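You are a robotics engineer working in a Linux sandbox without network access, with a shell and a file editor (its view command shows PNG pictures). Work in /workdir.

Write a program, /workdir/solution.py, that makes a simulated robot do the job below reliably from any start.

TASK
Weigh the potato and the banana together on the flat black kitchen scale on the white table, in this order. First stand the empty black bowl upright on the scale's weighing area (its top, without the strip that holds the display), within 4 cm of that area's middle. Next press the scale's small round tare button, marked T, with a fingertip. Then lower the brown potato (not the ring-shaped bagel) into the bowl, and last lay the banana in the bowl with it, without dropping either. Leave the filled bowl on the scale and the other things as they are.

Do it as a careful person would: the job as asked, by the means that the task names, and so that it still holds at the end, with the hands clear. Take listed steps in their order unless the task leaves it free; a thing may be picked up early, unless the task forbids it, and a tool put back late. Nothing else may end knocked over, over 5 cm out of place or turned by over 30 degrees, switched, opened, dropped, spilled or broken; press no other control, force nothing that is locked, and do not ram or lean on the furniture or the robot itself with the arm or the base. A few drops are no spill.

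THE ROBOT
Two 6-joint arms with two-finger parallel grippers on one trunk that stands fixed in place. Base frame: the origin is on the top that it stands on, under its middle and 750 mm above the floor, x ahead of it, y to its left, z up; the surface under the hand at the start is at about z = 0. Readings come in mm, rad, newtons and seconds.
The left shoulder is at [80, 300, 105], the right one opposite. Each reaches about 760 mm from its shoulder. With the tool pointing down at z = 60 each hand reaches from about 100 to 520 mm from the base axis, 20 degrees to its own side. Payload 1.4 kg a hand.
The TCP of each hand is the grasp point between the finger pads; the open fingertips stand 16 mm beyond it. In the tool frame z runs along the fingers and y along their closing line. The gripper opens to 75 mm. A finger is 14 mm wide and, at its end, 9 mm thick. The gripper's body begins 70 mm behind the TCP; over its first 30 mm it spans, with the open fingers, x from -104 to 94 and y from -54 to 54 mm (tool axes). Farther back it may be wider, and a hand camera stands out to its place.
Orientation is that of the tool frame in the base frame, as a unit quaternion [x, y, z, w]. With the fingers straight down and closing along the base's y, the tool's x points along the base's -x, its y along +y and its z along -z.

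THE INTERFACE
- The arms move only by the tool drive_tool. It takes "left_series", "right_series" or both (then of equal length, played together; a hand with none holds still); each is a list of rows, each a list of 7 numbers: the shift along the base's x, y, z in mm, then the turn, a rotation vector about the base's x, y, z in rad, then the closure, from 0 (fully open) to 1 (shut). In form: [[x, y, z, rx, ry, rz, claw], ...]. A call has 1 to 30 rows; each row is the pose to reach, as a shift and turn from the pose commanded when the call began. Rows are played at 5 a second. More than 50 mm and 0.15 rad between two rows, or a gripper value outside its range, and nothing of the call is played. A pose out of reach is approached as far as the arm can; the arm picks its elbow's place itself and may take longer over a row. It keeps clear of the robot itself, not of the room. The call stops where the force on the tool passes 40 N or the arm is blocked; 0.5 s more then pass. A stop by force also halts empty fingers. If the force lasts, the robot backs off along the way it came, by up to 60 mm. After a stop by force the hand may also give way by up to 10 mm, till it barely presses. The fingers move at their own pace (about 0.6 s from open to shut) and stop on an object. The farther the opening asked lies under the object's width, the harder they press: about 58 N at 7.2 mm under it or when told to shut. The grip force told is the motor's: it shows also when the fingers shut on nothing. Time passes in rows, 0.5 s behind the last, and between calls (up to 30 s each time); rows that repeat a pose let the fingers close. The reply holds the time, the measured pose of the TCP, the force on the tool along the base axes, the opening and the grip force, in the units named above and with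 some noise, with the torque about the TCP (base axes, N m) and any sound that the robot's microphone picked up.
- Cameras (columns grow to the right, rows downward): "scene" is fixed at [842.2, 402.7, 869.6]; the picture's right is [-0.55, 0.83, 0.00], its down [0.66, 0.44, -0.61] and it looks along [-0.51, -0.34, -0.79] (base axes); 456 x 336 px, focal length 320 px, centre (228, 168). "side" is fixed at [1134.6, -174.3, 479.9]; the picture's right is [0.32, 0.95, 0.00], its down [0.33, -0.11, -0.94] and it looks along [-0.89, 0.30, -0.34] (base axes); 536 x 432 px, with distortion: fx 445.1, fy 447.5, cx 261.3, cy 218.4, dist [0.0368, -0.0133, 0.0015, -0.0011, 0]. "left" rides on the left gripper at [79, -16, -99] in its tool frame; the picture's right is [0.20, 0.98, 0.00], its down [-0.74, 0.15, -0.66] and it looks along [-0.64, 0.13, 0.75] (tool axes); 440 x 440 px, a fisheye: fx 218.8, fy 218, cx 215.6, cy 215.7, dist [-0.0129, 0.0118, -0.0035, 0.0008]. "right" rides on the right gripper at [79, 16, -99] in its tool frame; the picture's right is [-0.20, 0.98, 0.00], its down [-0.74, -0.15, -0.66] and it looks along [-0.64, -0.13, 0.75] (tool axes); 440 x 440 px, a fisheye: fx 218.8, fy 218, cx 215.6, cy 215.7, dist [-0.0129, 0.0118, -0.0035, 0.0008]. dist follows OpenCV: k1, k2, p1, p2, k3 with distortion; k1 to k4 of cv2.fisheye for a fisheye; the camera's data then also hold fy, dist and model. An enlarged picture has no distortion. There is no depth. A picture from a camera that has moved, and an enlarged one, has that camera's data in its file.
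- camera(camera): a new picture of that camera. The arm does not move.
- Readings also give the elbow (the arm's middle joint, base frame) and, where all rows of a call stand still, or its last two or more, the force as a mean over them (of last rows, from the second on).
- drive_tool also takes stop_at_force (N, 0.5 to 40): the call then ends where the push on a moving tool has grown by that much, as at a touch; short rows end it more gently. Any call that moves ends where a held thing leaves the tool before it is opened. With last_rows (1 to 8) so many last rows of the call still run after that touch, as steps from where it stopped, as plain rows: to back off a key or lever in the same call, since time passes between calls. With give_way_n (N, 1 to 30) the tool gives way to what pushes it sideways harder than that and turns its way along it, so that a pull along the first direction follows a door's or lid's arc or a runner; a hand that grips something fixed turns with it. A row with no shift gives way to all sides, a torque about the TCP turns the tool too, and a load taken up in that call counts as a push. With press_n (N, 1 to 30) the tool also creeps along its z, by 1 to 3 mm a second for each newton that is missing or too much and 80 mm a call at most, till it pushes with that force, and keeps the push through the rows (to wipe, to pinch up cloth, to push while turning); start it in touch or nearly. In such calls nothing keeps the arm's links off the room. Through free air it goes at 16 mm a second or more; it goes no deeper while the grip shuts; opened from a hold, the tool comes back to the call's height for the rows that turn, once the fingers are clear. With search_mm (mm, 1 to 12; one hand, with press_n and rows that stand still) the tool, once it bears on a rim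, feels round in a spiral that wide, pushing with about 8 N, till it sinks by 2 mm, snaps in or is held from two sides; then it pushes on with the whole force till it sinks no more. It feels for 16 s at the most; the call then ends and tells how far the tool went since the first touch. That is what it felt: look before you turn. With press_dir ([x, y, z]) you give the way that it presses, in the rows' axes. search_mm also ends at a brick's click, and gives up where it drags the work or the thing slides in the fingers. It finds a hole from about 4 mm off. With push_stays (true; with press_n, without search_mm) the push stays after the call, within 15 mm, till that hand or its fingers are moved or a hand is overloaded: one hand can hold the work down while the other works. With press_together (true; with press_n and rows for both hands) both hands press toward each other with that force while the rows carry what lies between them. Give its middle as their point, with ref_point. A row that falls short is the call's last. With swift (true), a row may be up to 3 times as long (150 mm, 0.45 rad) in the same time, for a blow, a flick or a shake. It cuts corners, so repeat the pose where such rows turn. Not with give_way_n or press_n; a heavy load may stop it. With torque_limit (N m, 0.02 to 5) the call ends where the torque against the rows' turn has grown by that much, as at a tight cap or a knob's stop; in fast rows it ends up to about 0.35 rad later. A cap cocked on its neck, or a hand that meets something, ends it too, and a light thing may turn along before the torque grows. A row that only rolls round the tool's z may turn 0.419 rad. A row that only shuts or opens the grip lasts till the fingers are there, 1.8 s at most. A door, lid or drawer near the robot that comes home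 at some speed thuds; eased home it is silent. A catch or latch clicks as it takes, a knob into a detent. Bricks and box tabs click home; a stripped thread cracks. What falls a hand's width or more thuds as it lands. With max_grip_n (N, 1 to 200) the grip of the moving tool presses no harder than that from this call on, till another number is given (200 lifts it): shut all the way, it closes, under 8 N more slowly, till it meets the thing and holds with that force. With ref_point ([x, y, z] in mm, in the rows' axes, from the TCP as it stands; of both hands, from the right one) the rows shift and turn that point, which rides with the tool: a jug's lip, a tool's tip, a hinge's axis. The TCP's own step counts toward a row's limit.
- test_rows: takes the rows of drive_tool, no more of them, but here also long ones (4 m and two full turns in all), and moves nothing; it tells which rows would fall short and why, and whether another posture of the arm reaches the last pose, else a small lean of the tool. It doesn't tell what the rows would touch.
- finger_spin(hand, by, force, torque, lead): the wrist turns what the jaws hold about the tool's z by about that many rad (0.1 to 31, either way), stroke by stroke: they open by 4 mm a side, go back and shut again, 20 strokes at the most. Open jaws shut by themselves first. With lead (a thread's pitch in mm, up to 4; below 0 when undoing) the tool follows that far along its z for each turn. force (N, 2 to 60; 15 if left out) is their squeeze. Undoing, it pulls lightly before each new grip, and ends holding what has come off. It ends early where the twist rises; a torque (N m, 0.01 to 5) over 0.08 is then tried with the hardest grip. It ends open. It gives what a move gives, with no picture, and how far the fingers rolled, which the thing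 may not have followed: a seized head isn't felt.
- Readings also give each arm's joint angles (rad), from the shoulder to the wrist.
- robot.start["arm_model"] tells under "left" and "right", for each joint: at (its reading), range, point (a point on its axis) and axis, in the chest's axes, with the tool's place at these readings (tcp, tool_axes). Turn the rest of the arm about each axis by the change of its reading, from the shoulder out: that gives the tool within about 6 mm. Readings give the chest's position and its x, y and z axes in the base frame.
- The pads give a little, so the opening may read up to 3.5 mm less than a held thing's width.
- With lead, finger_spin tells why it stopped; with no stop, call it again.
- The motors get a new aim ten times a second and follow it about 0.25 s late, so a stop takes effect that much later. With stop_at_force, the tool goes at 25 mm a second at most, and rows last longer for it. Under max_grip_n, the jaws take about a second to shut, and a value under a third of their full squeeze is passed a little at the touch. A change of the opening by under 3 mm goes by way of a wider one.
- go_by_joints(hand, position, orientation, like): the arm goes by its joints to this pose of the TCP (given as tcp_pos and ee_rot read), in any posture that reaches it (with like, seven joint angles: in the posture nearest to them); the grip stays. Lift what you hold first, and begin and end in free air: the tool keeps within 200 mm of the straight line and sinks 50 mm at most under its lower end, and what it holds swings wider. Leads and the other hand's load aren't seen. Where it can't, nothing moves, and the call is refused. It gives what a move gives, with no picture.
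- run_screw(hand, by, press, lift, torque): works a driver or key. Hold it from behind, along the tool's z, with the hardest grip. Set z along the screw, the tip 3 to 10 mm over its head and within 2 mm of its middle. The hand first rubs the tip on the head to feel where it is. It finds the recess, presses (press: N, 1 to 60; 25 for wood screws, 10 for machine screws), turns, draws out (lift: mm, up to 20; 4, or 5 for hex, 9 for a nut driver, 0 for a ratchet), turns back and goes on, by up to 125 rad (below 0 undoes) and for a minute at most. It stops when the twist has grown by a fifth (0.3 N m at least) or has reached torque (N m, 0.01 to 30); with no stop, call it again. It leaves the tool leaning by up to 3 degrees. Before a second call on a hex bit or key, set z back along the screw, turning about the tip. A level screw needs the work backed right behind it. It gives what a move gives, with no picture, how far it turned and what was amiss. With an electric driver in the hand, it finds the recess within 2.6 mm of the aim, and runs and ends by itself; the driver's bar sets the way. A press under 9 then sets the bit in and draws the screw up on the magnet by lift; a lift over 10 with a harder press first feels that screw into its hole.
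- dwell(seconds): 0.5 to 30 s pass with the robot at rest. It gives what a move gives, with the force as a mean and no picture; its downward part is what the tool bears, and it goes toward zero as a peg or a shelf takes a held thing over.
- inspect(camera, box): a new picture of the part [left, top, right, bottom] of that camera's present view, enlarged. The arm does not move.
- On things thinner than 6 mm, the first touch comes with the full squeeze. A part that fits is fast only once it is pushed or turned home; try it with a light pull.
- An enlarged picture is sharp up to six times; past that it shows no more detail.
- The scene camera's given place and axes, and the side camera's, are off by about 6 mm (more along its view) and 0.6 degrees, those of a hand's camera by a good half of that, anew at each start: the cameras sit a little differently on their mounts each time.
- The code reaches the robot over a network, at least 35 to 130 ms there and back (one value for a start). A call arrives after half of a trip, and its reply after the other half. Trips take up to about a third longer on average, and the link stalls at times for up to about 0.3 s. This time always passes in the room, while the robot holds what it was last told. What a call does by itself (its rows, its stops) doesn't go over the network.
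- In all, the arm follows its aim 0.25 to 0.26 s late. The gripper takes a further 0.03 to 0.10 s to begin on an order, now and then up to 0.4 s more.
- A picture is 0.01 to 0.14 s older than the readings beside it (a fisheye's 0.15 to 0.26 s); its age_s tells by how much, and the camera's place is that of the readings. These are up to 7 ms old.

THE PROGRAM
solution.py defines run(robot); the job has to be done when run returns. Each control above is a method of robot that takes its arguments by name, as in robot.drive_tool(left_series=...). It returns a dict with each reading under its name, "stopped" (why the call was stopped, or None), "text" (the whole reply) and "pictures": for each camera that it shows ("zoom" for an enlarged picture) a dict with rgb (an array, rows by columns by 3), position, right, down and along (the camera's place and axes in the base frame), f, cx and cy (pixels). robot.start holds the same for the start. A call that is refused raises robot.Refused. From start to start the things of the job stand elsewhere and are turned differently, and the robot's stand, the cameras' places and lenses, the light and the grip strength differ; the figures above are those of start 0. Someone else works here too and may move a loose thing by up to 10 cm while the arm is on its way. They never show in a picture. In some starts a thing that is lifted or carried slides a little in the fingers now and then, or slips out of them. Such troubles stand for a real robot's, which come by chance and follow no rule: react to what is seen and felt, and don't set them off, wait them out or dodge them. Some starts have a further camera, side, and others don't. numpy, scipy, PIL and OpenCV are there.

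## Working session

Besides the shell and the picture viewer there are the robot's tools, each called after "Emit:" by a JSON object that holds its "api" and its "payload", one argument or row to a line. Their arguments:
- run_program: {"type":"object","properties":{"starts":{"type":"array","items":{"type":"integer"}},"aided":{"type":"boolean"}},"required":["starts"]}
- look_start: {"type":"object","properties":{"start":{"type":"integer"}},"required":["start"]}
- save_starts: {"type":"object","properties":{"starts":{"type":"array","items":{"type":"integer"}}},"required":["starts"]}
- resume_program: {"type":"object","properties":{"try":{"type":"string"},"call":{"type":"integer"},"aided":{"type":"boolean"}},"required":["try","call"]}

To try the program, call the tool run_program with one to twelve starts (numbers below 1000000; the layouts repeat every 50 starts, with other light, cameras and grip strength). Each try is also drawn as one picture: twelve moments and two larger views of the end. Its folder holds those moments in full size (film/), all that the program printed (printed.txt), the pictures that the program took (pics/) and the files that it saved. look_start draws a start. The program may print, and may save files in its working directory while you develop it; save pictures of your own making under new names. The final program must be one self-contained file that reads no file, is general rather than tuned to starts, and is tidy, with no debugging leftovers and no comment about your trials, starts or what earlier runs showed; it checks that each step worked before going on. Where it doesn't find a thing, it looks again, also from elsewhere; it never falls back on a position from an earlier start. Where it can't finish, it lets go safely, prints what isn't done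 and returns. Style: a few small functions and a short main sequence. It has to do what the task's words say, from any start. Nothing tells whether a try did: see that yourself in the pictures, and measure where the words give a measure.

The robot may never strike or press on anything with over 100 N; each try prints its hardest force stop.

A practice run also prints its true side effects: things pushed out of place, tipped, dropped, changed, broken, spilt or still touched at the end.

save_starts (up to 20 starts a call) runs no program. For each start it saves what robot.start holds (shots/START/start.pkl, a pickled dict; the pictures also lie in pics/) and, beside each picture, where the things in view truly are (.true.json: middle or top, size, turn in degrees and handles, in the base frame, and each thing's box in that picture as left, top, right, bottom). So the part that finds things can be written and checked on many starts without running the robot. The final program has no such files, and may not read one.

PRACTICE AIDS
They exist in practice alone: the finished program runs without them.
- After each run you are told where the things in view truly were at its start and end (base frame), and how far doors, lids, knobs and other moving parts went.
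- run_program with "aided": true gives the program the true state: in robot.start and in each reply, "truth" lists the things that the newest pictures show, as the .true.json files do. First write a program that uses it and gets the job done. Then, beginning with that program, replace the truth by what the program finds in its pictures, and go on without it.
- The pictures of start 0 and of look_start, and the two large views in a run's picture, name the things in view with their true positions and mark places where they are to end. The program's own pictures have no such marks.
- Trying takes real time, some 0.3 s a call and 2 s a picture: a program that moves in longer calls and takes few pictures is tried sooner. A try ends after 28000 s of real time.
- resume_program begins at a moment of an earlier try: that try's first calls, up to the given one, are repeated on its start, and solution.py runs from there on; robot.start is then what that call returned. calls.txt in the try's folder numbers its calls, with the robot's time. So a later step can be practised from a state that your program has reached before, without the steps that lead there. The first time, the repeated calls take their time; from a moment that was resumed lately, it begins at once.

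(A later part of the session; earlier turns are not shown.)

Emit:
{"api": "run_program", "payload": {
  "starts": [1,2,3,9,10,14],
  "aided": true
}}

```text
start 1: the program ran to its end; ended at 385 s after 208 calls; force stops 0; side effects: none; picture: runs/009_start1/film.png
truly, at the start (base frame, mm): takeout bowl middle [240.0, 309.0, 35.0], turned 125.0 degrees; kitchen scale pan top [412.0, 30.0, 18.0], turned 90.0 degrees; kitchen scale tare button middle [516.0, 85.0, 19.0], slid to -0.0 (shut 0.0, open 2.0); potato middle [358.0, -155.0, 24.0], turned -81.0 degrees; banana middle [205.0, 108.0, 16.0]; wide usb plug middle [404.0, -338.0, 3.0], turned 40.0 degrees; cross screwdriver middle [340.0, -510.0, 15.0], turned -172.0 degrees; raisin bagel middle [240.0, -93.0, 19.0]; kitchen scale middle [430.0, 30.0, 9.0], turned 90.0 degrees; chilli middle [241.0, 22.0, 9.0], turned 180.0 degrees; long usb cable middle [112.0, -420.0, 2.0]; carrot middle [360.0, 650.0, 16.0], turned -105.0 degrees; apple middle [230.0, 590.0, 33.0], turned -150.0 degrees; laptop power button middle [280.0, -629.0, 9.0], slid to -0.0 (shut 0.0, open 2.0); onion middle [120.0, 550.0, 39.0], turned -170.0 degrees
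truly, at the end (base frame, mm): takeout bowl middle [413.0, 20.0, 53.0], turned 126.0 degrees; kitchen scale pan top [412.0, 30.0, 18.0], turned 90.0 degrees; kitchen scale tare button middle [516.0, 85.0, 19.0], slid to -0.0 (shut 0.0, open 2.0); potato middle [407.0, 8.0, 46.0], turned -177.0 degrees; banana middle [440.0, 40.0, 59.0]; cross screwdriver middle [340.0, -510.0, 15.0], turned -172.0 degrees; apple middle [230.0, 590.0, 33.0], turned -150.0 degrees; long usb cable middle [112.0, -420.0, 2.0]; onion middle [120.0, 550.0, 39.0], turned -170.0 degrees; laptop power button middle [280.0, -629.0, 9.0], slid to -0.0 (shut 0.0, open 2.0); wide usb plug middle [404.0, -338.0, 3.0], turned 40.0 degrees; carrot middle [360.0, 650.0, 16.0], turned -105.0 degrees; pencil middle [114.0, -670.0, 4.0], turned 156.0 degrees; tape wad middle [5.0, -408.0, 4.0], turned 150.0 degrees; paper cup middle [-20.0, 530.0, 56.0], turned 180.0 degrees; laptop lid middle [212.0, -795.0, 121.0], turned to 108.1 degrees (shut 0.0, open 125.0)
truly, parts that move: kitchen scale tare button slides from 0 (shut) to 2 (open) mm: -0 at the start, -0 to 2 on the way, -0 at the end; laptop power button slides from 0 (shut) to 2 (open) mm: -0 at the start, -0 to -0 on the way, -0 at the end; laptop lid turns from 0 (shut) to 125 (open) degrees: 108.1 at the start, 108.1 to 108.1 on the way, 108.1 at the end; clamp release lever turns from 0 (shut) to 20 (open) degrees: -0 at the start, -0 to -0 on the way, -0 at the end
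the bowl is not found; looking again
Done: the potato and the banana are in the tared bowl on the scale.

start 2: the program ran to its end; ended at 229 s after 129 calls; force stops 0; side effects: none; picture: runs/009_start2/film.png
truly, at the start (base frame, mm): takeout bowl middle [444.0, 270.0, 35.0], turned -180.0 degrees; kitchen scale pan top [362.0, 30.0, 18.0], turned 90.0 degrees; kitchen scale tare button middle [466.0, 85.0, 19.0], slid to -0.0 (shut 0.0, open 2.0); potato middle [384.0, -125.0, 24.0], turned 127.0 degrees; banana middle [155.0, 108.0, 16.0]; wide usb plug middle [354.0, -338.0, 3.0], turned 40.0 degrees; cross screwdriver middle [290.0, -510.0, 15.0], turned -172.0 degrees; kitchen scale middle [380.0, 30.0, 9.0], turned 90.0 degrees; raisin bagel middle [190.0, -93.0, 19.0]; carrot middle [310.0, 650.0, 16.0], turned -105.0 degrees; chilli middle [191.0, 22.0, 9.0], turned 180.0 degrees; apple middle [180.0, 590.0, 33.0], turned -150.0 degrees; long usb cable middle [62.0, -420.0, 2.0]; laptop power button middle [230.0, -629.0, 9.0], slid to -0.0 (shut 0.0, open 2.0); onion middle [70.0, 550.0, 39.0], turned -170.0 degrees
truly, at the end (base frame, mm): takeout bowl middle [370.0, 21.0, 53.0], turned 173.0 degrees; kitchen scale pan top [362.0, 30.0, 18.0], turned 90.0 degrees; kitchen scale tare button middle [466.0, 85.0, 19.0], slid to -0.0 (shut 0.0, open 2.0); potato middle [365.0, 9.0, 46.0], turned -177.0 degrees; banana middle [398.0, 41.0, 61.0]; cross screwdriver middle [290.0, -510.0, 15.0], turned -172.0 degrees; wide usb plug middle [354.0, -338.0, 3.0], turned 40.0 degrees; apple middle [180.0, 590.0, 33.0], turned -150.0 degrees; carrot middle [310.0, 650.0, 16.0], turned -105.0 degrees; laptop power button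 middle [230.0, -629.0, 9.0], slid to -0.0 (shut 0.0, open 2.0); long usb cable middle [62.0, -420.0, 2.0]; onion middle [70.0, 550.0, 39.0], turned -170.0 degrees; pencil middle [64.0, -670.0, 4.0], turned 156.0 degrees; paper cup middle [-70.0, 530.0, 56.0], turned 180.0 degrees; laptop lid middle [162.0, -795.0, 121.0], turned to 108.1 degrees (shut 0.0, open 125.0); raisin bagel middle [190.0, -93.0, 19.0]
truly, parts that move: kitchen scale tare button slides from 0 (shut) to 2 (open) mm: -0 at the start, -0 to 2 on the way, -0 at the end; laptop power button slides from 0 (shut) to 2 (open) mm: -0 at the start, -0 to -0 on the way, -0 at the end; laptop lid turns from 0 (shut) to 125 (open) degrees: 108.1 at the start, 108.1 to 108.1 on the way, 108.1 at the end; clamp release lever turns from 0 (shut) to 20 (open) degrees: -0 at the start, -0 to -0 on the way, -0 at the end
Done: the potato and the banana are in the tared bowl on the scale.

start 3: the program ran to its end; ended at 242 s after 134 calls; force stops 0; side effects: none; picture: runs/009_start3/film.png
truly, at the start (base frame, mm): takeout bowl middle [448.0, 273.0, 35.0], turned 79.0 degrees; kitchen scale pan top [362.0, -20.0, 18.0], turned 90.0 degrees; kitchen scale tare button middle [466.0, 35.0, 19.0], slid to -0.0 (shut 0.0, open 2.0); potato middle [288.0, -174.0, 24.0], turned 4.0 degrees; banana middle [155.0, 58.0, 16.0]; wide usb plug middle [354.0, -388.0, 3.0], turned 40.0 degrees; raisin bagel middle [190.0, -143.0, 19.0]; kitchen scale middle [380.0, -20.0, 9.0], turned 90.0 degrees; cross screwdriver middle [290.0, -560.0, 15.0], turned -172.0 degrees; carrot middle [310.0, 600.0, 16.0], turned -105.0 degrees; apple middle [180.0, 540.0, 33.0], turned -150.0 degrees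; chilli middle [191.0, -28.0, 9.0], turned 180.0 degrees; onion middle [70.0, 500.0, 39.0], turned -170.0 degrees; long usb cable middle [62.0, -470.0, 2.0]
truly, at the end (base frame, mm): takeout bowl middle [378.0, -23.0, 53.0], turned 73.0 degrees; kitchen scale pan top [362.0, -20.0, 18.0], turned 90.0 degrees; kitchen scale tare button middle [466.0, 35.0, 19.0], slid to -0.0 (shut 0.0, open 2.0); potato middle [372.0, -33.0, 46.0], turned 2.0 degrees; banana middle [406.0, -2.0, 62.0]; wide usb plug middle [354.0, -388.0, 3.0], turned 40.0 degrees; apple middle [180.0, 540.0, 33.0], turned -150.0 degrees; cross screwdriver middle [290.0, -560.0, 15.0], turned -172.0 degrees; carrot middle [310.0, 600.0, 16.0], turned -105.0 degrees; onion middle [70.0, 500.0, 39.0], turned -170.0 degrees; long usb cable middle [62.0, -470.0, 2.0]; raisin bagel middle [190.0, -143.0, 19.0]; tape wad middle [-45.0, -458.0, 4.0], turned 150.0 degrees; masking tape middle [340.0, 760.0, 13.0], turned -180.0 degrees; paper cup middle [-70.0, 480.0, 56.0], turned 180.0 degrees; pencil middle [64.0, -720.0, 4.0], turned 156.0 degrees
truly, parts that move: kitchen scale tare button slides from 0 (shut) to 2 (open) mm: -0 at the start, -0 to 2 on the way, -0 at the end; laptop lid turns from 0 (shut) to 125 (open) degrees: 108.1 at the start, 108.1 to 108.1 on the way, 108.1 at the end; laptop power button slides from 0 (shut) to 2 (open) mm: -0 at the start, -0 to -0 on the way, -0 at the end
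Done: the potato and the banana are in the tared bowl on the scale.

start 9: the program ran to its end; ended at 255 s after 138 calls; force stops 0; side effects: none; picture: runs/009_start9/film.png
truly, at the start (base frame, mm): takeout bowl middle [391.0, -161.0, 35.0], turned 64.0 degrees; kitchen scale pan top [238.0, 120.0, 18.0], turned -90.0 degrees; kitchen scale tare button middle [134.0, 65.0, 19.0], slid to -0.0 (shut 0.0, open 2.0); potato middle [231.0, 371.0, 24.0], turned 9.0 degrees; banana middle [445.0, 42.0, 16.0]; raisin bagel middle [410.0, 243.0, 19.0]; apple middle [420.0, -440.0, 33.0], turned 30.0 degrees; onion middle [530.0, -400.0, 39.0], turned 10.0 degrees; chilli middle [409.0, 128.0, 9.0], turned 0.0 degrees; carrot middle [290.0, -500.0, 16.0], turned 75.0 degrees; wide usb plug middle [246.0, 488.0, 3.0], turned -140.0 degrees; kitchen scale middle [220.0, 120.0, 9.0], turned -90.0 degrees; paper cup middle [670.0, -380.0, 56.0], turned 0.0 degrees; long usb cable middle [538.0, 570.0, 2.0]; dinner plate middle [600.0, -600.0, 13.0], turned 0.0 degrees; hex key middle [390.0, -670.0, 3.0], turned 85.0 degrees
truly, at the end (base frame, mm): takeout bowl middle [259.0, 121.0, 53.0], turned 75.0 degrees; kitchen scale pan top [238.0, 120.0, 18.0], turned -90.0 degrees; kitchen scale tare button middle [134.0, 65.0, 19.0], slid to -0.0 (shut 0.0, open 2.0); potato middle [264.0, 144.0, 46.0], turned -11.0 degrees; banana middle [242.0, 97.0, 59.0]; carrot middle [290.0, -500.0, 16.0], turned 75.0 degrees; wide usb plug middle [246.0, 488.0, 3.0], turned -140.0 degrees; apple middle [420.0, -440.0, 33.0], turned 30.0 degrees; cross screwdriver middle [310.0, 660.0, 15.0], turned 8.0 degrees; masking tape middle [260.0, -660.0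, 13.0], turned 0.0 degrees; onion middle [530.0, -400.0, 39.0], turned 10.0 degrees; raisin bagel middle [410.0, 243.0, 19.0]; hex key middle [390.0, -670.0, 3.0], turned 85.0 degrees; long usb cable middle [538.0, 570.0, 2.0]; kitchen scale middle [220.0, 120.0, 9.0], turned -90.0 degrees; chilli middle [409.0, 128.0, 9.0], turned 0.0 degrees
truly, parts that move: kitchen scale tare button slides from 0 (shut) to 2 (open) mm: -0 at the start, -0 to 1.9 on the way, -0 at the end; laptop power button slides from 0 (shut) to 2 (open) mm: -0 at the start, -0 to -0 on the way, -0 at the end
Done: the potato and the banana are in the tared bowl on the scale.

start 10: the program ran to its end; ended at 228 s after 125 calls; force stops 0; side effects: none; picture: runs/009_start10/film.png
truly, at the start (base frame, mm): takeout bowl middle [377.0, 164.0, 35.0], turned -180.0 degrees; kitchen scale pan top [362.0, -20.0, 18.0], turned 90.0 degrees; kitchen scale tare button middle [466.0, 35.0, 19.0], slid to -0.0 (shut 0.0, open 2.0); potato middle [431.0, -216.0, 24.0], turned 12.0 degrees; banana middle [155.0, 58.0, 16.0]; wide usb plug middle [354.0, -388.0, 3.0], turned 40.0 degrees; raisin bagel middle [190.0, -143.0, 19.0]; kitchen scale middle [380.0, -20.0, 9.0], turned 90.0 degrees; cross screwdriver middle [290.0, -560.0, 15.0], turned -172.0 degrees; carrot middle [310.0, 600.0, 16.0], turned -105.0 degrees; apple middle [180.0, 540.0, 33.0], turned -150.0 degrees; chilli middle [191.0, -28.0, 9.0], turned 180.0 degrees; onion middle [70.0, 500.0, 39.0], turned -170.0 degrees; long usb cable middle [62.0, -470.0, 2.0]
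truly, at the end (base frame, mm): takeout bowl middle [389.0, -34.0, 53.0], turned 174.0 degrees; kitchen scale pan top [362.0, -20.0, 18.0], turned 90.0 degrees; kitchen scale tare button middle [466.0, 35.0, 19.0], slid to -0.0 (shut 0.0, open 2.0); potato middle [382.0, -47.0, 46.0], turned 7.0 degrees; banana middle [416.0, -11.0, 61.0]; cross screwdriver middle [290.0, -560.0, 15.0], turned -172.0 degrees; wide usb plug middle [354.0, -388.0, 3.0], turned 40.0 degrees; carrot middle [310.0, 600.0, 16.0], turned -105.0 degrees; onion middle [70.0, 500.0, 39.0], turned -170.0 degrees; long usb cable middle [62.0, -470.0, 2.0]; tape wad middle [-45.0, -458.0, 4.0], turned 150.0 degrees; raisin bagel middle [190.0, -143.0, 19.0]; paper cup middle [-70.0, 480.0, 56.0], turned 180.0 degrees; pencil middle [64.0, -720.0, 4.0], turned 156.0 degrees; dinner plate middle [0.0, 700.0, 13.0], turned 180.0 degrees; laptop lid middle [162.0, -845.0, 121.0], turned to 108.1 degrees (shut 0.0, open 125.0)
truly, parts that move: kitchen scale tare button slides from 0 (shut) to 2 (open) mm: -0 at the start, -0 to 2 on the way, -0 at the end; laptop lid turns from 0 (shut) to 125 (open) degrees: 108.1 at the start, 108.1 to 108.1 on the way, 108.1 at the end; laptop power button slides from 0 (shut) to 2 (open) mm: -0 at the start, -0 to -0 on the way, -0 at the end; clamp release lever turns from 0 (shut) to 20 (open) degrees: -0 at the start, -0 to -0 on the way, -0 at the end
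Done: the potato and the banana are in the tared bowl on the scale.

start 14: the program ran to its end; ended at 235 s after 131 calls; force stops 0; side effects: none; picture: runs/009_start14/film.png
truly, at the start (base frame, mm): takeout bowl middle [331.0, 422.0, 35.0], turned 82.0 degrees; kitchen scale pan top [412.0, 80.0, 18.0], turned 90.0 degrees; kitchen scale tare button middle [516.0, 135.0, 19.0], slid to -0.0 (shut 0.0, open 2.0); potato middle [412.0, -190.0, 24.0], turned 10.0 degrees; banana middle [205.0, 158.0, 16.0]; apple middle [230.0, 640.0, 33.0], turned -150.0 degrees; onion middle [120.0, 600.0, 39.0], turned -170.0 degrees; wide usb plug middle [404.0, -288.0, 3.0], turned 40.0 degrees; carrot middle [360.0, 700.0, 16.0], turned -105.0 degrees; cross screwdriver middle [340.0, -460.0, 15.0], turned -172.0 degrees; paper cup middle [-20.0, 580.0, 56.0], turned 180.0 degrees; dinner plate middle [50.0, 800.0, 13.0], turned 180.0 degrees; hex key middle [260.0, 870.0, 3.0], turned -95.0 degrees; raisin bagel middle [240.0, -43.0, 19.0]; long usb cable middle [112.0, -370.0, 2.0]; laptop power button middle [280.0, -579.0, 9.0], slid to -0.0 (shut 0.0, open 2.0)
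truly, at the end (base frame, mm): takeout bowl middle [426.0, 79.0, 53.0], turned 71.0 degrees; kitchen scale pan top [412.0, 80.0, 18.0], turned 90.0 degrees; kitchen scale tare button middle [516.0, 135.0, 19.0], slid to -0.0 (shut 0.0, open 2.0); potato middle [422.0, 67.0, 46.0], turned 3.0 degrees; banana middle [454.0, 99.0, 62.0]; cross screwdriver middle [340.0, -460.0, 15.0], turned -172.0 degrees; laptop power button middle [280.0, -579.0, 9.0], slid to -0.0 (shut 0.0, open 2.0); long usb cable middle [112.0, -370.0, 2.0]; apple middle [230.0, 640.0, 33.0], turned -150.0 degrees; wide usb plug middle [404.0, -288.0, 3.0], turned 40.0 degrees; onion middle [120.0, 600.0, 39.0], turned -170.0 degrees; pencil middle [114.0, -620.0, 4.0], turned 156.0 degrees; carrot middle [360.0, 700.0, 16.0], turned -105.0 degrees; laptop lid middle [212.0, -745.0, 121.0], turned to 108.1 degrees (shut 0.0, open 125.0); laptop middle [357.0, -745.0, 8.0], turned 90.0 degrees; paper cup middle [-20.0, 580.0, 56.0], turned 180.0 degrees
truly, parts that move: kitchen scale tare button slides from 0 (shut) to 2 (open) mm: -0 at the start, -0 to 2 on the way, -0 at the end; laptop power button slides from 0 (shut) to 2 (open) mm: -0 at the start, -0 to -0 on the way, -0 at the end; laptop lid turns from 0 (shut) to 125 (open) degrees: 108.1 at the start, 108.1 to 108.1 on the way, 108.1 at the end
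Done: the potato and the banana are in the tared bowl on the scale.
```

```bash
cd /workdir/dev; cat ../runs/009_start1/notes.txt | head -70; for s in 2 3 9 10 14; do echo == $s; grep -v "passes\|find scale\|lower" ../runs/009_start$s/notes.txt | cut -c1-110; done
```

```text
[6] find scale [86. 86. 50. 45.] [427.4  42.6  18. ]
[10] find scale [75. 75. 41. 33.] [439.2  40.7  17.9]
[12] find scale [72. 71. 34. 31.] [437.1  45.1  15.7]
[14] find scale [69. 69. 68. 32.] [427.7  44.9  15.1]
[14] calib left 2 0.38 [-0.1  0.1 -0.7 -2.9  0.4  1.7] [-20.8  12.4] [ 81.1 -19.4 -99.3]
[20] find scale [75. 39. 37. 30.] [425.3  38.3  24.8]
[23] find scale [68. 46. 40. 36.] [430.2  33.2  25.5]
[26] find scale [70. 52. 30. 30.] [434.6  35.8  29.4]
[26] calib right 2 0.46 [0.  0.3 0.4 1.5 0.1 2.3] [2.5 7.1] [ 74.2  16.8 -94.4]
[30] find bowl [94. 23. 18. 16.] [235.  323.1  70. ]
[31] passes left 8 every row is in reach
[31] plan bowl left 11.87 [216.8 391.1  56.3] [  8.  -30.  -47.8] [383.2 105.4  74.3] [  8.  -30.  -47.8]
[34] find bowl [38. 38.] [232.  321.4  70. ]
[37] find bowl [94. 22. 18. 15.] [235.  323.1  70. ]
[38] passes left 7 every row is in reach
[38] plan bowl left 11.86 [216.8 391.1  56.3] [  8.  -30.  -47.8] [383.2 105.4  74.3] [  8.  -30.  -47.8]
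[41] find bowl [33. 33. 19.] [231.9 320.7  70. ]
[44] find bowl [69. 27. 18. 18.] [246.9 293.9  70. ]
[45] passes left 8 every row is in reach
[45] plan bowl left 9.10 [246.9 364.3  56.3] [ -0.  -31.  -47.8] [401.4 107.8  74.3] [  0.  -31.  -47.8]
[48] find bowl [48. 48. 46. 41.] [232.  320.9  70. ]
[48] seen [-15.  27.  -0.] [ 0.  0. -0.]
[49] passes left 7 every row is in reach
[49] plan bowl left 12.79 [232.  391.3  56.3] [ 14.8 -30.  -46.2] [401.4 107.8  74.3] [ 14.8 -30.  -46.2]
[53] find bowl [35. 32. 32. 32.] [302.7 195.8  70. ]
[56] find bowl [27. 20. 16.  9.] [ 638.2 -101.4   70. ]
[59] find bowl [25. 20. 17. 13.] [400.8 -22.8  70. ]
[62] find bowl [23.  7.] [233.8 321.9  70. ]
[65] find bowl [25.  9.] [667.  -18.5  70. ]
[68] find bowl [55. 54. 19. 18.] [230.6 321.9  70. ]
[69] passes left 8 every row is in reach
[69] plan bowl left 12.76 [230.6 392.2  56.3] [ 14.8 -30.  -46.2] [401.4 107.8  74.3] [ 14.8 -30.  -46.2]
[72] find bowl [37. 22. 22. 12.] [306.8 203.9  70. ]
[76] find bowl [] False
[79] find bowl [35. 23. 22. 22.] [234.2 322.   70. ]
[82] find bowl [48. 18. 17. 15.] [230.3 315.3  70. ]
[83] passes left 8 every row is in reach
[83] plan bowl left 12.17 [230.3 385.6  56.3] [ -0.  -31.  -47.8] [401.4 107.8  74.3] [  0.  -31.  -47.8]
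[87] find bowl [34. 29. 29. 29.] [319.7 190.3  70. ]
[90] find bowl [] False
[93] find bowl [23.] [ 633.8 -413.5   70. ]
[96] find bowl [15. 11.  9.  6.] [375.2  86.6  88. ]
[98] find bowl [16. 11. 11.  8.] [381.7   9.6  88. ]
[100] find bowl [16. 11.  8.] [396.9  97.1  88. ]
[103] find bowl [94. 23. 18. 13.] [235.  323.1  70. ]
[104] passes left 8 every row is in reach
[104] plan bowl left 11.86 [216.8 391.1  56.3] [  8.  -30.  -47.8] [383.2 105.4  74.3] [  8.  -30.  -47.8]
[107] find bowl [56. 30. 30.] [227.6 322.2  70. ]
[107] seen [-7.4 -1.  -0. ] [0. 0. 0.]
[112] lower [ 1.1 -0.5  1. ] [-0.7  0.1 -1.1]
[113] gripped 11.1 25.0
[115] in hand 0.72 [-7.  -0.5  1.4] [-0.1  1.  -0. ] 11.1
[118] in hand 0.54 [ 0.1 -2.  -4. ] [-2.6 -1.9 -0. ] 11.1
[122] lower [-3.2  4.8 -4.9] [-0.2 -0.4  5.6]
[122] placed bowl [404.1  33.4  93.7]
[129] find bowl [69. 69. 69.] [402.2  35.4  88. ]
[129] bowl off 10.11
[131] passes left 5 every row is in reach
[132] passes left 5 every row is in reach
[132] press left 29.21 [510.8  99.2  37.8] [  5.8 -15.5 -54.5] 48.68
[137]    !! drive_tool None ['heard: click']
[137] pressed True [-1.8 -0.6 -1.7] [3.3 0.3 7.9]
[146] find banana [100. 100.  78.  33.] [198.6 119.9  17.5]
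[147] passes left 8 every row is in reach
[147] plan banana left 10.61 [224.7 132.   20. ] [  0.  -0. -57.] [444.7  45.2  89.9] [ 33.2   1.2 -46.3]
[148] find potato [100.  55.  52.  48.] [ 355.9 -144.8   24. ]
[149] passes right 11 every row is in reach
[150] passes right 11 every row is in reach
[150] plan potato right 19.37 [ 355.9 -144.8   24. ] [ -3.7  14.3 -55.1] [403.3  28.5  46. ] [ 14.6   2.4 -55.1]
[154] find potato [92. 92. 64. 46.] [ 355.5 -150.3   24. ]
== 2
[14] calib left 2 0.32 [ 0.   0.  -0.   0.9  3.9  1. ] [-1.8 -7.1] [  77.9  -16.9 -103.6]
[25] calib right 2 0.48 [ 0.3 -0.2  0.3 -0.5  0.9  1.3] [-1.7 -1.7] [  81.3   17.  -101.4]
[29] find bowl [98. 22. 20. 16.] [443.3 271.6  70. ]
[30] plan bowl left 12.56 [372.9 271.6  56.3] [ 31.    0.  -47.8] [284.6  24.7  74.3] [ 31.   -0.  -47.8]
[34] find bowl [53. 53. 24. 15.] [447.6 274.2  70. ]
[34] seen [4.3 2.6 0. ] [-0. -0. -0.]
[38] gripped 11.6 22.0
[40] in hand 0.60 [-5.4  1.7 -1.8] [-1.5  3.   0. ] 11.6
[43] in hand 0.67 [0.1 0.8 0.1] [ 0.8 -0.2  0. ] 11.6
[47] placed bowl [357.3  23.8  89.8]
[54] find bowl [69. 69. 16.] [358.   23.2  88. ]
[54] bowl off 8.20
[59] press left 25.91 [464.4  88.1  37.5] [  4.7 -15.9 -54.5] 30.38
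[66]    !! drive_tool None ['heard: click']
[66] pressed True [-0.5 -0.9 -2.1] [3.6 0.4 6.4]
[75] find banana [98. 98. 82. 35.] [152.3 106.6  17.5]
[76] plan banana left 9.85 [178.4 118.7  20. ] [  0.  -0. -57.] [400.5  33.   89.9] [ 33.2   1.2 -46.3]
[77] find potato [100.  54.  52.  45.] [ 385.4 -124.8   24. ]
[79] plan potato right 20.78 [ 385.4 -124.8   24. ] [  9.6 -11.2 -55.1] [359.2  16.3  46. ] [ 14.6   2.4 -55.1
[82] find potato [81. 81. 39. 36.] [ 381.2 -122.6   24. ]
[82] seen [-4.2  2.2 -0. ] [ 0.   0.  -0.5]
[86] gripped 59.1 21.3
[88] in hand 0.81 [-2.7 -1.4  1.7] [-0.  0.  0.] 59.1
[91] in hand 0.89 [ 2.2  0.4 -1.9] [-0.  0.  0.] 59.1
[91] find bowl [58. 19.] [358.4  24.6  88. ]
[94] placed potato [359.3  17.9  46.5]
[101] find bowl [76. 76. 76.] [363.4  19.8  88. ]
[101] bowl off 9.96
[101] area potato 3112.772
[101] find potato [88. 86. 51. 35.] [365.4  15.9  46. ]
[103] find banana [98. 98. 80. 35.] [152.3 106.6  17.5]
[104] plan banana left 17.79 [178.3 118.8  20. ] [  0.  -0. -57.] [413.3  26.1  95.4] [ 32.9  -4.6 -46.3]
[107] find banana [96. 96. 68. 27.] [148.6 104.2  17.5]
[107] seen [-3.7 -2.4  0. ] [-0. -0.  0.]
[112] gripped 28.8 22.9
[114] in hand 0.90 [ 1.6 -1.2  2.4] [-7.8 -2.2 -4. ] 28.1
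[117] in hand 0.96 [ 2.7 -1.5 -0.4] [ 1.1  0.4 -2.4] 27.2
[117] find bowl [43. 13.] [365.1  19.7  88. ]
[122] placed banana [398.8  39.9  77.3]
[129] find bowl [47. 19.  8.] [370.6  18.5  88. ]
[129] bowl off 13.62
[129] area banana 4334.2896
[129] area potato 3089.9373
== 3
[15] calib left 2 0.35 [ 0.1  0.2 -0.3 -0.   0.9  0.3] [-6.8 -6.7] [ 74.7 -17.8 -93.7]
[24] calib right 2 0.42 [ 1.1 -0.4 -0.2 -3.   3.8  0.7] [-15.9  -3.7] [ 75.8  13.7 -98.3]
[28] find bowl [63. 18. 18. 16.] [444.6 262.7  70. ]
[29] plan bowl left 12.66 [374.2 262.7  56.3] [ 31.   -0.  -47.8] [281.1 -32.7  74.3] [ 31.   -0.  -47.8]
[33] find bowl [52. 44. 23.  9.] [452.1 211.8  70. ]
[33] seen [  7.5 -50.9   0. ] [-0. -0.  0.]
[34] plan bowl left 13.27 [384.1 230.   56.3] [ 30.   -8.  -47.8] [283.5 -14.5  74.3] [ 30.   -8.  -47.8]
[38] find bowl [64. 60. 24.] [449.4 213.   70. ]
[38] seen [-2.6  1.2  0. ] [-0. -0.  0.]
[44] gripped 10.9 21.4
[46] in hand 0.63 [-5.   4.  -0.7] [-1.7  1.9  0. ] 10.9
[49] in hand 0.62 [ 0.  -0.8 -1.1] [0.3 0.2 0. ] 10.9
[52] placed bowl [353.6 -33.2  90.6]
[59] find bowl [66. 66. 66. 13.] [356.  -34.2  88. ]
[59] bowl off 7.40
[61] press left 26.98 [461.   30.9  37.5] [  3.  -16.3 -54.5] 24.21
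[66]    !! drive_tool None ['heard: click']
[66] pressed True [-1.6 -1.4 -2.4] [-2.   3.3  6.7]
[76] find banana [100. 100.  81.  32.] [153.1  50.7  17.5]
[77] plan banana left 11.82 [179.2  62.7  20. ] [  0.  -0. -57.] [398.5 -24.4  90. ] [ 33.2   1.2 -46.3]
[78] find potato [100.  52.  50.  49.] [ 287.4 -179.7   24. ]
[80] plan potato right 16.30 [ 287.4 -179.7   24. ] [ 14.6   2.  -55.1] [357.1 -41.1  46. ] [ 14.6   2.4 -55.1
[83] find potato [94. 47. 43. 30.] [ 284.2 -183.5   24. ]
[83] seen [-3.2 -3.8 -0. ] [-0.  0.  2.]
[90] gripped 59.1 25.9
[92] in hand 0.94 [-1.3  0.6  4.5] [0. 0. 0.] 59.1
[95] in hand 1.00 [ 1.9  0.4 -3.3] [ 0. -0.  0.] 59.1
[95] find bowl [59. 12.] [360.9 -25.2  88. ]
[100] placed potato [363.2 -32.4  45.5]
[107] find bowl [77. 77. 12.] [368.8 -30.8  88. ]
[107] bowl off 9.99
[107] area potato 2936.5366
[107] find potato [81. 79. 32. 25.] [368.9 -33.8  46. ]
[109] find banana [100. 100.  78.  32.] [153.1  50.7  17.5]
[110] plan banana left 21.59 [179.3  62.7  20. ] [  0.  -0. -57.] [418.7 -24.4  95.9] [ 32.9  -4.6 -46.3]
[113] find banana [96. 96. 55. 27.] [147.4  49.8  17.5]
[113] seen [-5.7 -0.9 -0. ] [-0.  -0.   0.9]
[118] gripped 28.9 21.5
[120] in hand 0.97 [ 3.4 -1.4  3.9] [-1.2 -3.7 -4.2] 28.1
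[123] in hand 0.99 [ 3.1 -1.8  0. ] [-5.6  2.6 -3.4] 27.0
[123] find bowl [45. 44.] [371.6 -29.9  88. ]
[128] placed banana [404.6 -10.9  77.6]
[134] find bowl [62. 19.  8.] [374.5 -28.4  88. ]
[134] bowl off 15.19
[134] area banana 4392.692
[134] area potato 2798.4854
== 9
[14] calib left 2 0.30 [ 1.2  0.1 -0.5 -1.   1.5  1.9] [-13.3  -4. ] [ 79.3 -15.7 -96.3]
[23] calib right 2 0.30 [-0.3  0.1  0.4 -0.6  1.   2. ] [-16.1  -5.6] [ 77.   17.8 -99.9]
[27] find bowl [91. 29. 29. 14.] [ 377.2 -172.1   70. ]
[29] plan bowl right 10.89 [ 309.2 -190.4   56.3] [ 30.    8.  -47.8] [167.7  99.6  74.3] [ 30.    8.  -47.8]
[33] find bowl [49. 49. 22.] [ 333.8 -203.3   70. ]
[33] seen [-43.4 -31.2  -0. ] [-0.  0.  0.]
[35] plan bowl right 8.81 [ 265.8 -221.5   56.3] [ 30.    8.  -47.8] [167.7  99.6  74.3] [ 30.    8.  -47.8]
[39] find bowl [58. 58. 56.] [ 330.8 -205.9   70. ]
[39] seen [-3.  -2.6 -0. ] [ 0. -0.  0.]
[44] gripped 10.7 21.8
[46] in hand 0.71 [-7.2 -1.6  5.6] [-0.8  1.1  0. ] 10.6
[49] in hand 0.68 [-0.2  6.5 -6.8] [-0.4  1.1 -0. ] 10.6
[55] placed bowl [238.4 119.9  90.9]
[62] find bowl [34. 33. 22. 19.] [246.  125.4  88. ]
[64] find bowl [59. 25. 22.  9.] [244.4 124.   88. ]
[64] bowl off 20.12
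[69] press left 11.95 [122.8  59.4  37. ] [  0.  -0. -57.] -75.35
[74]    !! drive_tool stopped in row 7 (left hand): the force on the tool changed by as much as was asked; the
[74] pressed True [ 0.8 -0.2  0. ] [-0.8  1.4  2.6]
[82] find banana [100. 100.  83.  59.] [437.6  31.1  17.5]
[83] plan banana left 21.67 [410.6  19.1  21. ] [ 14.7  -0.9 -55.1] [207.6 101.   91.1] [-18.4 -19.9 -50.1]
[84] find potato [100.  57.  54.  52.] [226.  364.2  24. ]
[88] plan potato left 47.57 [229.  360.9  33.8] [-15.8  17.9 -51.7] [245.1 128.2  60.4] [ -4.7  -5.4 -56.5]
[91] find potato [96. 96. 94. 26.] [222.3 366.6  24. ]
[91] seen [-3.7  2.4  0. ] [0.  0.  5.7]
[95] gripped 59.4 21.1
[97] in hand 0.79 [-1.8 -0.6 -0. ] [-0.  0. -0.] 59.4
[101] in hand 0.74 [ 2.1  0.1 -2.3] [-0.  0.  0.] 59.4
[101] find bowl [31. 31. 12.] [249.9 124.1  88. ]
[105]    !! drive_tool stopped in row 6 (left hand): the force on the tool changed by as much as was asked; th
[106]    !! drive_tool stopped in row 3 (left hand): the force on the tool changed by as much as was asked; th
[106] placed potato [244.  133.1  55.6]
[113] find bowl [68. 68. 18. 13.] [249.9 116.9  88. ]
[113] bowl off 22.65
[113] area potato 3023.7625
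[113] find potato [98. 90. 43. 42.] [260.3 140.   46. ]
[115] find banana [100. 100.  83.  59.] [438.   31.2  17.5]
[116] plan banana left 21.69 [411.   19.1  21. ] [ 14.7  -0.9 -55.1] [213.1  93.9  91.1] [-18.4 -19.9 -50.1]
[119] find banana [97. 81. 47. 41.] [435.7  31.9  17.5]
[119] seen [-2.3  0.7 -0. ] [-0.   0.  -1.5]
[124] gripped 30.3 21.2
[126] in hand 0.60 [ 1.5 -0.  -2.7] [1.7 1.4 0.2] 29.7
[129] in hand 0.61 [-3.3 -3.1  6.6] [12.8 -4.5  3.3] 29.1
[129] find bowl [37. 14. 12.  8.] [249.4 117.   88. ]
[132] placed banana [236.1  89.6  71.1]
[138] find bowl [65. 65. 13. 12.] [248.3 113.6  88. ]
[138] bowl off 20.71
[138] area banana 3983.8506
[138] area potato 2982.396
== 10
[14] calib left 2 0.39 [ 0.1  0.5 -0.6 -3.7  0.5 -1. ] [-9.6  8.4] [ 74.7 -18.2 -98.7]
[23] calib right 2 0.53 [-0.5 -0.4  0.6 -2.  -0.3  5.5] [4.5 3.1] [ 74.5  14.  -93.5]
[27] find bowl [97. 35. 18. 18.] [389.9 172.4  70. ]
[28] plan bowl left 11.36 [322.  190.7  56.3] [ 30.   -8.  -47.8] [298.4   1.4  74.3] [ 30.   -8.  -47.8]
[32] find bowl [61. 61. 22. 16.] [389.1 174.8  70. ]
[32] seen [-0.8  2.4 -0. ] [ 0. -0. -0.]
[37] gripped 11.0 22.2
[39] in hand 0.58 [ -7.   -7.5 -10.3] [-0.3  3.6  0. ] 11.0
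[42] in hand 0.51 [0.1 1.8 2.3] [ 0.4  0.1 -0. ] 11.0
[46] placed bowl [370.6 -16.6  93.7]
[53] find bowl [65. 65. 15.] [384.5 -18.7  88. ]
[53] bowl off 12.18
[56] press left 39.07 [479.2  47.3  37.5] [  5.9 -30.8 -47.6] -31.59
[62]    !! drive_tool None ['heard: click']
[62] pressed True [-0.9  0.4 -3.9] [2.7 0.1 5.6]
[71] find banana [100. 100.  82.  82.] [163.2  66.5  17.5]
[72] plan banana left 11.45 [189.2  78.7  20. ] [  0.  -0. -57.] [427.   -8.9  89.9] [ 33.2   1.2 -46.3]
[73] find potato [100.  53.  52.  52.] [ 442.5 -208.8   24. ]
[75] plan potato right 21.73 [ 442.5 -208.8   24. ] [ 14.2   4.  -55.1] [385.6 -25.6  46. ] [ 14.6   2.4 -55.1
[79] find potato [100.  96.  53.  30.] [ 440.3 -211.2   24. ]
[79] seen [-2.2 -2.4 -0. ] [-0.   0.   1.3]
[83] gripped 59.3 20.7
[85] in hand 1.00 [-0.2  1.   2.7] [0. 0. 0.] 59.3
[88] in hand 1.00 [ 1.2  0.5 -1.2] [-0. -0. -0.] 59.3
[88] find bowl [56. 12.  9.] [385.9 -21.7  88. ]
[91] placed potato [387.2 -27.8  45.7]
[98] find bowl [72. 68. 15.] [393.1 -26.5  88. ]
[98] bowl off 23.75
[98] area potato 3109.4668
[98] find potato [85. 78. 62. 33.] [393.7 -31.   46. ]
[100] find banana [100. 100.  82.  82.] [163.1  66.5  17.5]
[101] plan banana left 19.14 [189.2  78.7  20. ] [  0.  -0. -57.] [443.3 -28.9  95.5] [ 31.6 -10.2 -46.3]
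[104] find banana [98. 98. 63. 27.] [160.9  67.4  17.5]
[104] seen [-2.2  0.9 -0. ] [-0.   0.  -1.3]
[108] gripped 28.7 22.4
[110] in hand 0.94 [ 2.4 -1.5  4.1] [-7.2 -2.5 -4.7] 27.7
[113] in hand 0.98 [ 1.  -0.8 -0.3] [ 3.6  0.8 -1.4] 27.0
[113] find bowl [45. 45.  9.] [395.4 -26.8  88. ]
[118] placed banana [429.1  -7.5  74.4]
[125] find bowl [54. 16. 15.] [399.2 -23.6  88. ]
[125] bowl off 27.40
[125] area banana 4339.4443
[125] area potato 2926.6433
== 14
[14] calib left 1 0.32 [0.2 0.  0.5 2.6 3.5 1.4] [4.9 4.5] [  81.3  -16.7 -103.9]
[26] calib right 2 0.54 [ 0.2  0.4 -0.2 -0.3  0.   0.8] [-4.2  2.3] [  81.8   16.6 -106.4]
[30] find bowl [76. 31. 20. 18.] [330.6 431.4  70. ]
[31] plan bowl left 9.23 [269.7 396.3  56.3] [ 26.9  15.5 -47.8] [341.   49.   74.3] [ 26.9  15.5 -47.8]
[34] find bowl [61. 57.] [334.7 441.3  70. ]
[34] seen [4.1 9.9 0. ] [-0. -0. -0.]
[39] gripped 10.7 27.1
[41] in hand 0.71 [-7.1  4.5 -6. ] [-2.3  3.5 -0. ] 10.7
[44] in hand 0.73 [-0.1  0.   0.5] [ 0.3  0.2 -0. ] 10.6
[48] placed bowl [404.4  85.1  88.9]
[55] find bowl [61. 61. 25. 18.] [410.2  83.9  88. ]
[55] bowl off 5.24
[57] press left 29.11 [513.2 148.8  36.7] [  2.7 -25.4 -50.9] 8.22
[64]    !! drive_tool None ['heard: click']
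[64] pressed True [-1.2 -1.1 -1.3] [-4.8  0.8  5. ]
[73] find banana [100. 100.  82.  80.] [200.3 166.4  17.5]
[74] plan banana left 9.44 [226.4 178.7  20. ] [  0.  -0. -57.] [452.7  93.8  90. ] [ 33.2   1.2 -46.3]
[75] find potato [100.  56.  54.  53.] [ 410.5 -180.7   24. ]
[78] plan potato right 36.74 [ 409.4 -180.2   27.7] [ 16.   -7.3 -54.2] [410.7  74.6  51.7] [ 21.   -2.  -52.9
[81] find potato [94. 91. 89. 34.] [ 409.7 -185.3   24. ]
[81] seen [-0.8 -4.6 -0. ] [-0.   0.   7.8]
[86] gripped 57.9 22.3
[88] in hand 1.00 [-0.2  0.4  5.8] [-0.  0.  0.] 57.9
[91] in hand 0.92 [ 0.9 -0.1  0. ] [ 0. -0.  0.] 57.9
[91] find bowl [38. 12. 11.] [410.8  84.5  88. ]
[95] placed potato [413.6  79.   47.1]
[103] find bowl [58. 58. 58.] [414.6  87.6  88. ]
[103] bowl off 4.89
[103] area potato 3284.399
[103] find potato [86. 83. 82.] [416.9  84.8  46. ]
[105] find banana [100. 100.  82.  79.] [200.4 166.5  17.5]
[106] plan banana left 19.80 [226.4 178.7  20. ] [  0.  -0. -57.] [464.5  93.9  95.7] [ 32.9  -4.6 -46.3]
[109] find banana [97. 97. 66. 28.] [194.7 166.   17.5]
[109] seen [-5.7 -0.5  0. ] [-0.  -0.  -0.4]
[113] gripped 29.0 21.7
[115] in hand 0.92 [ 4.6 -1.5  2.4] [-11.   -2.8  -4.9] 28.9
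[118] in hand 0.97 [ 1.7 -0.8 -0.5] [ 1.3 -0.2 -2. ] 27.6
[118] find bowl [44. 43. 15.] [410.8  84.7  88. ]
[125] placed banana [446.3  98.8  79.3]
[131] find bowl [61. 15. 13.] [413.9  83.9  88. ]
[131] bowl off 6.59
[131] area banana 4471.7314
[131] area potato 2955.7322
```

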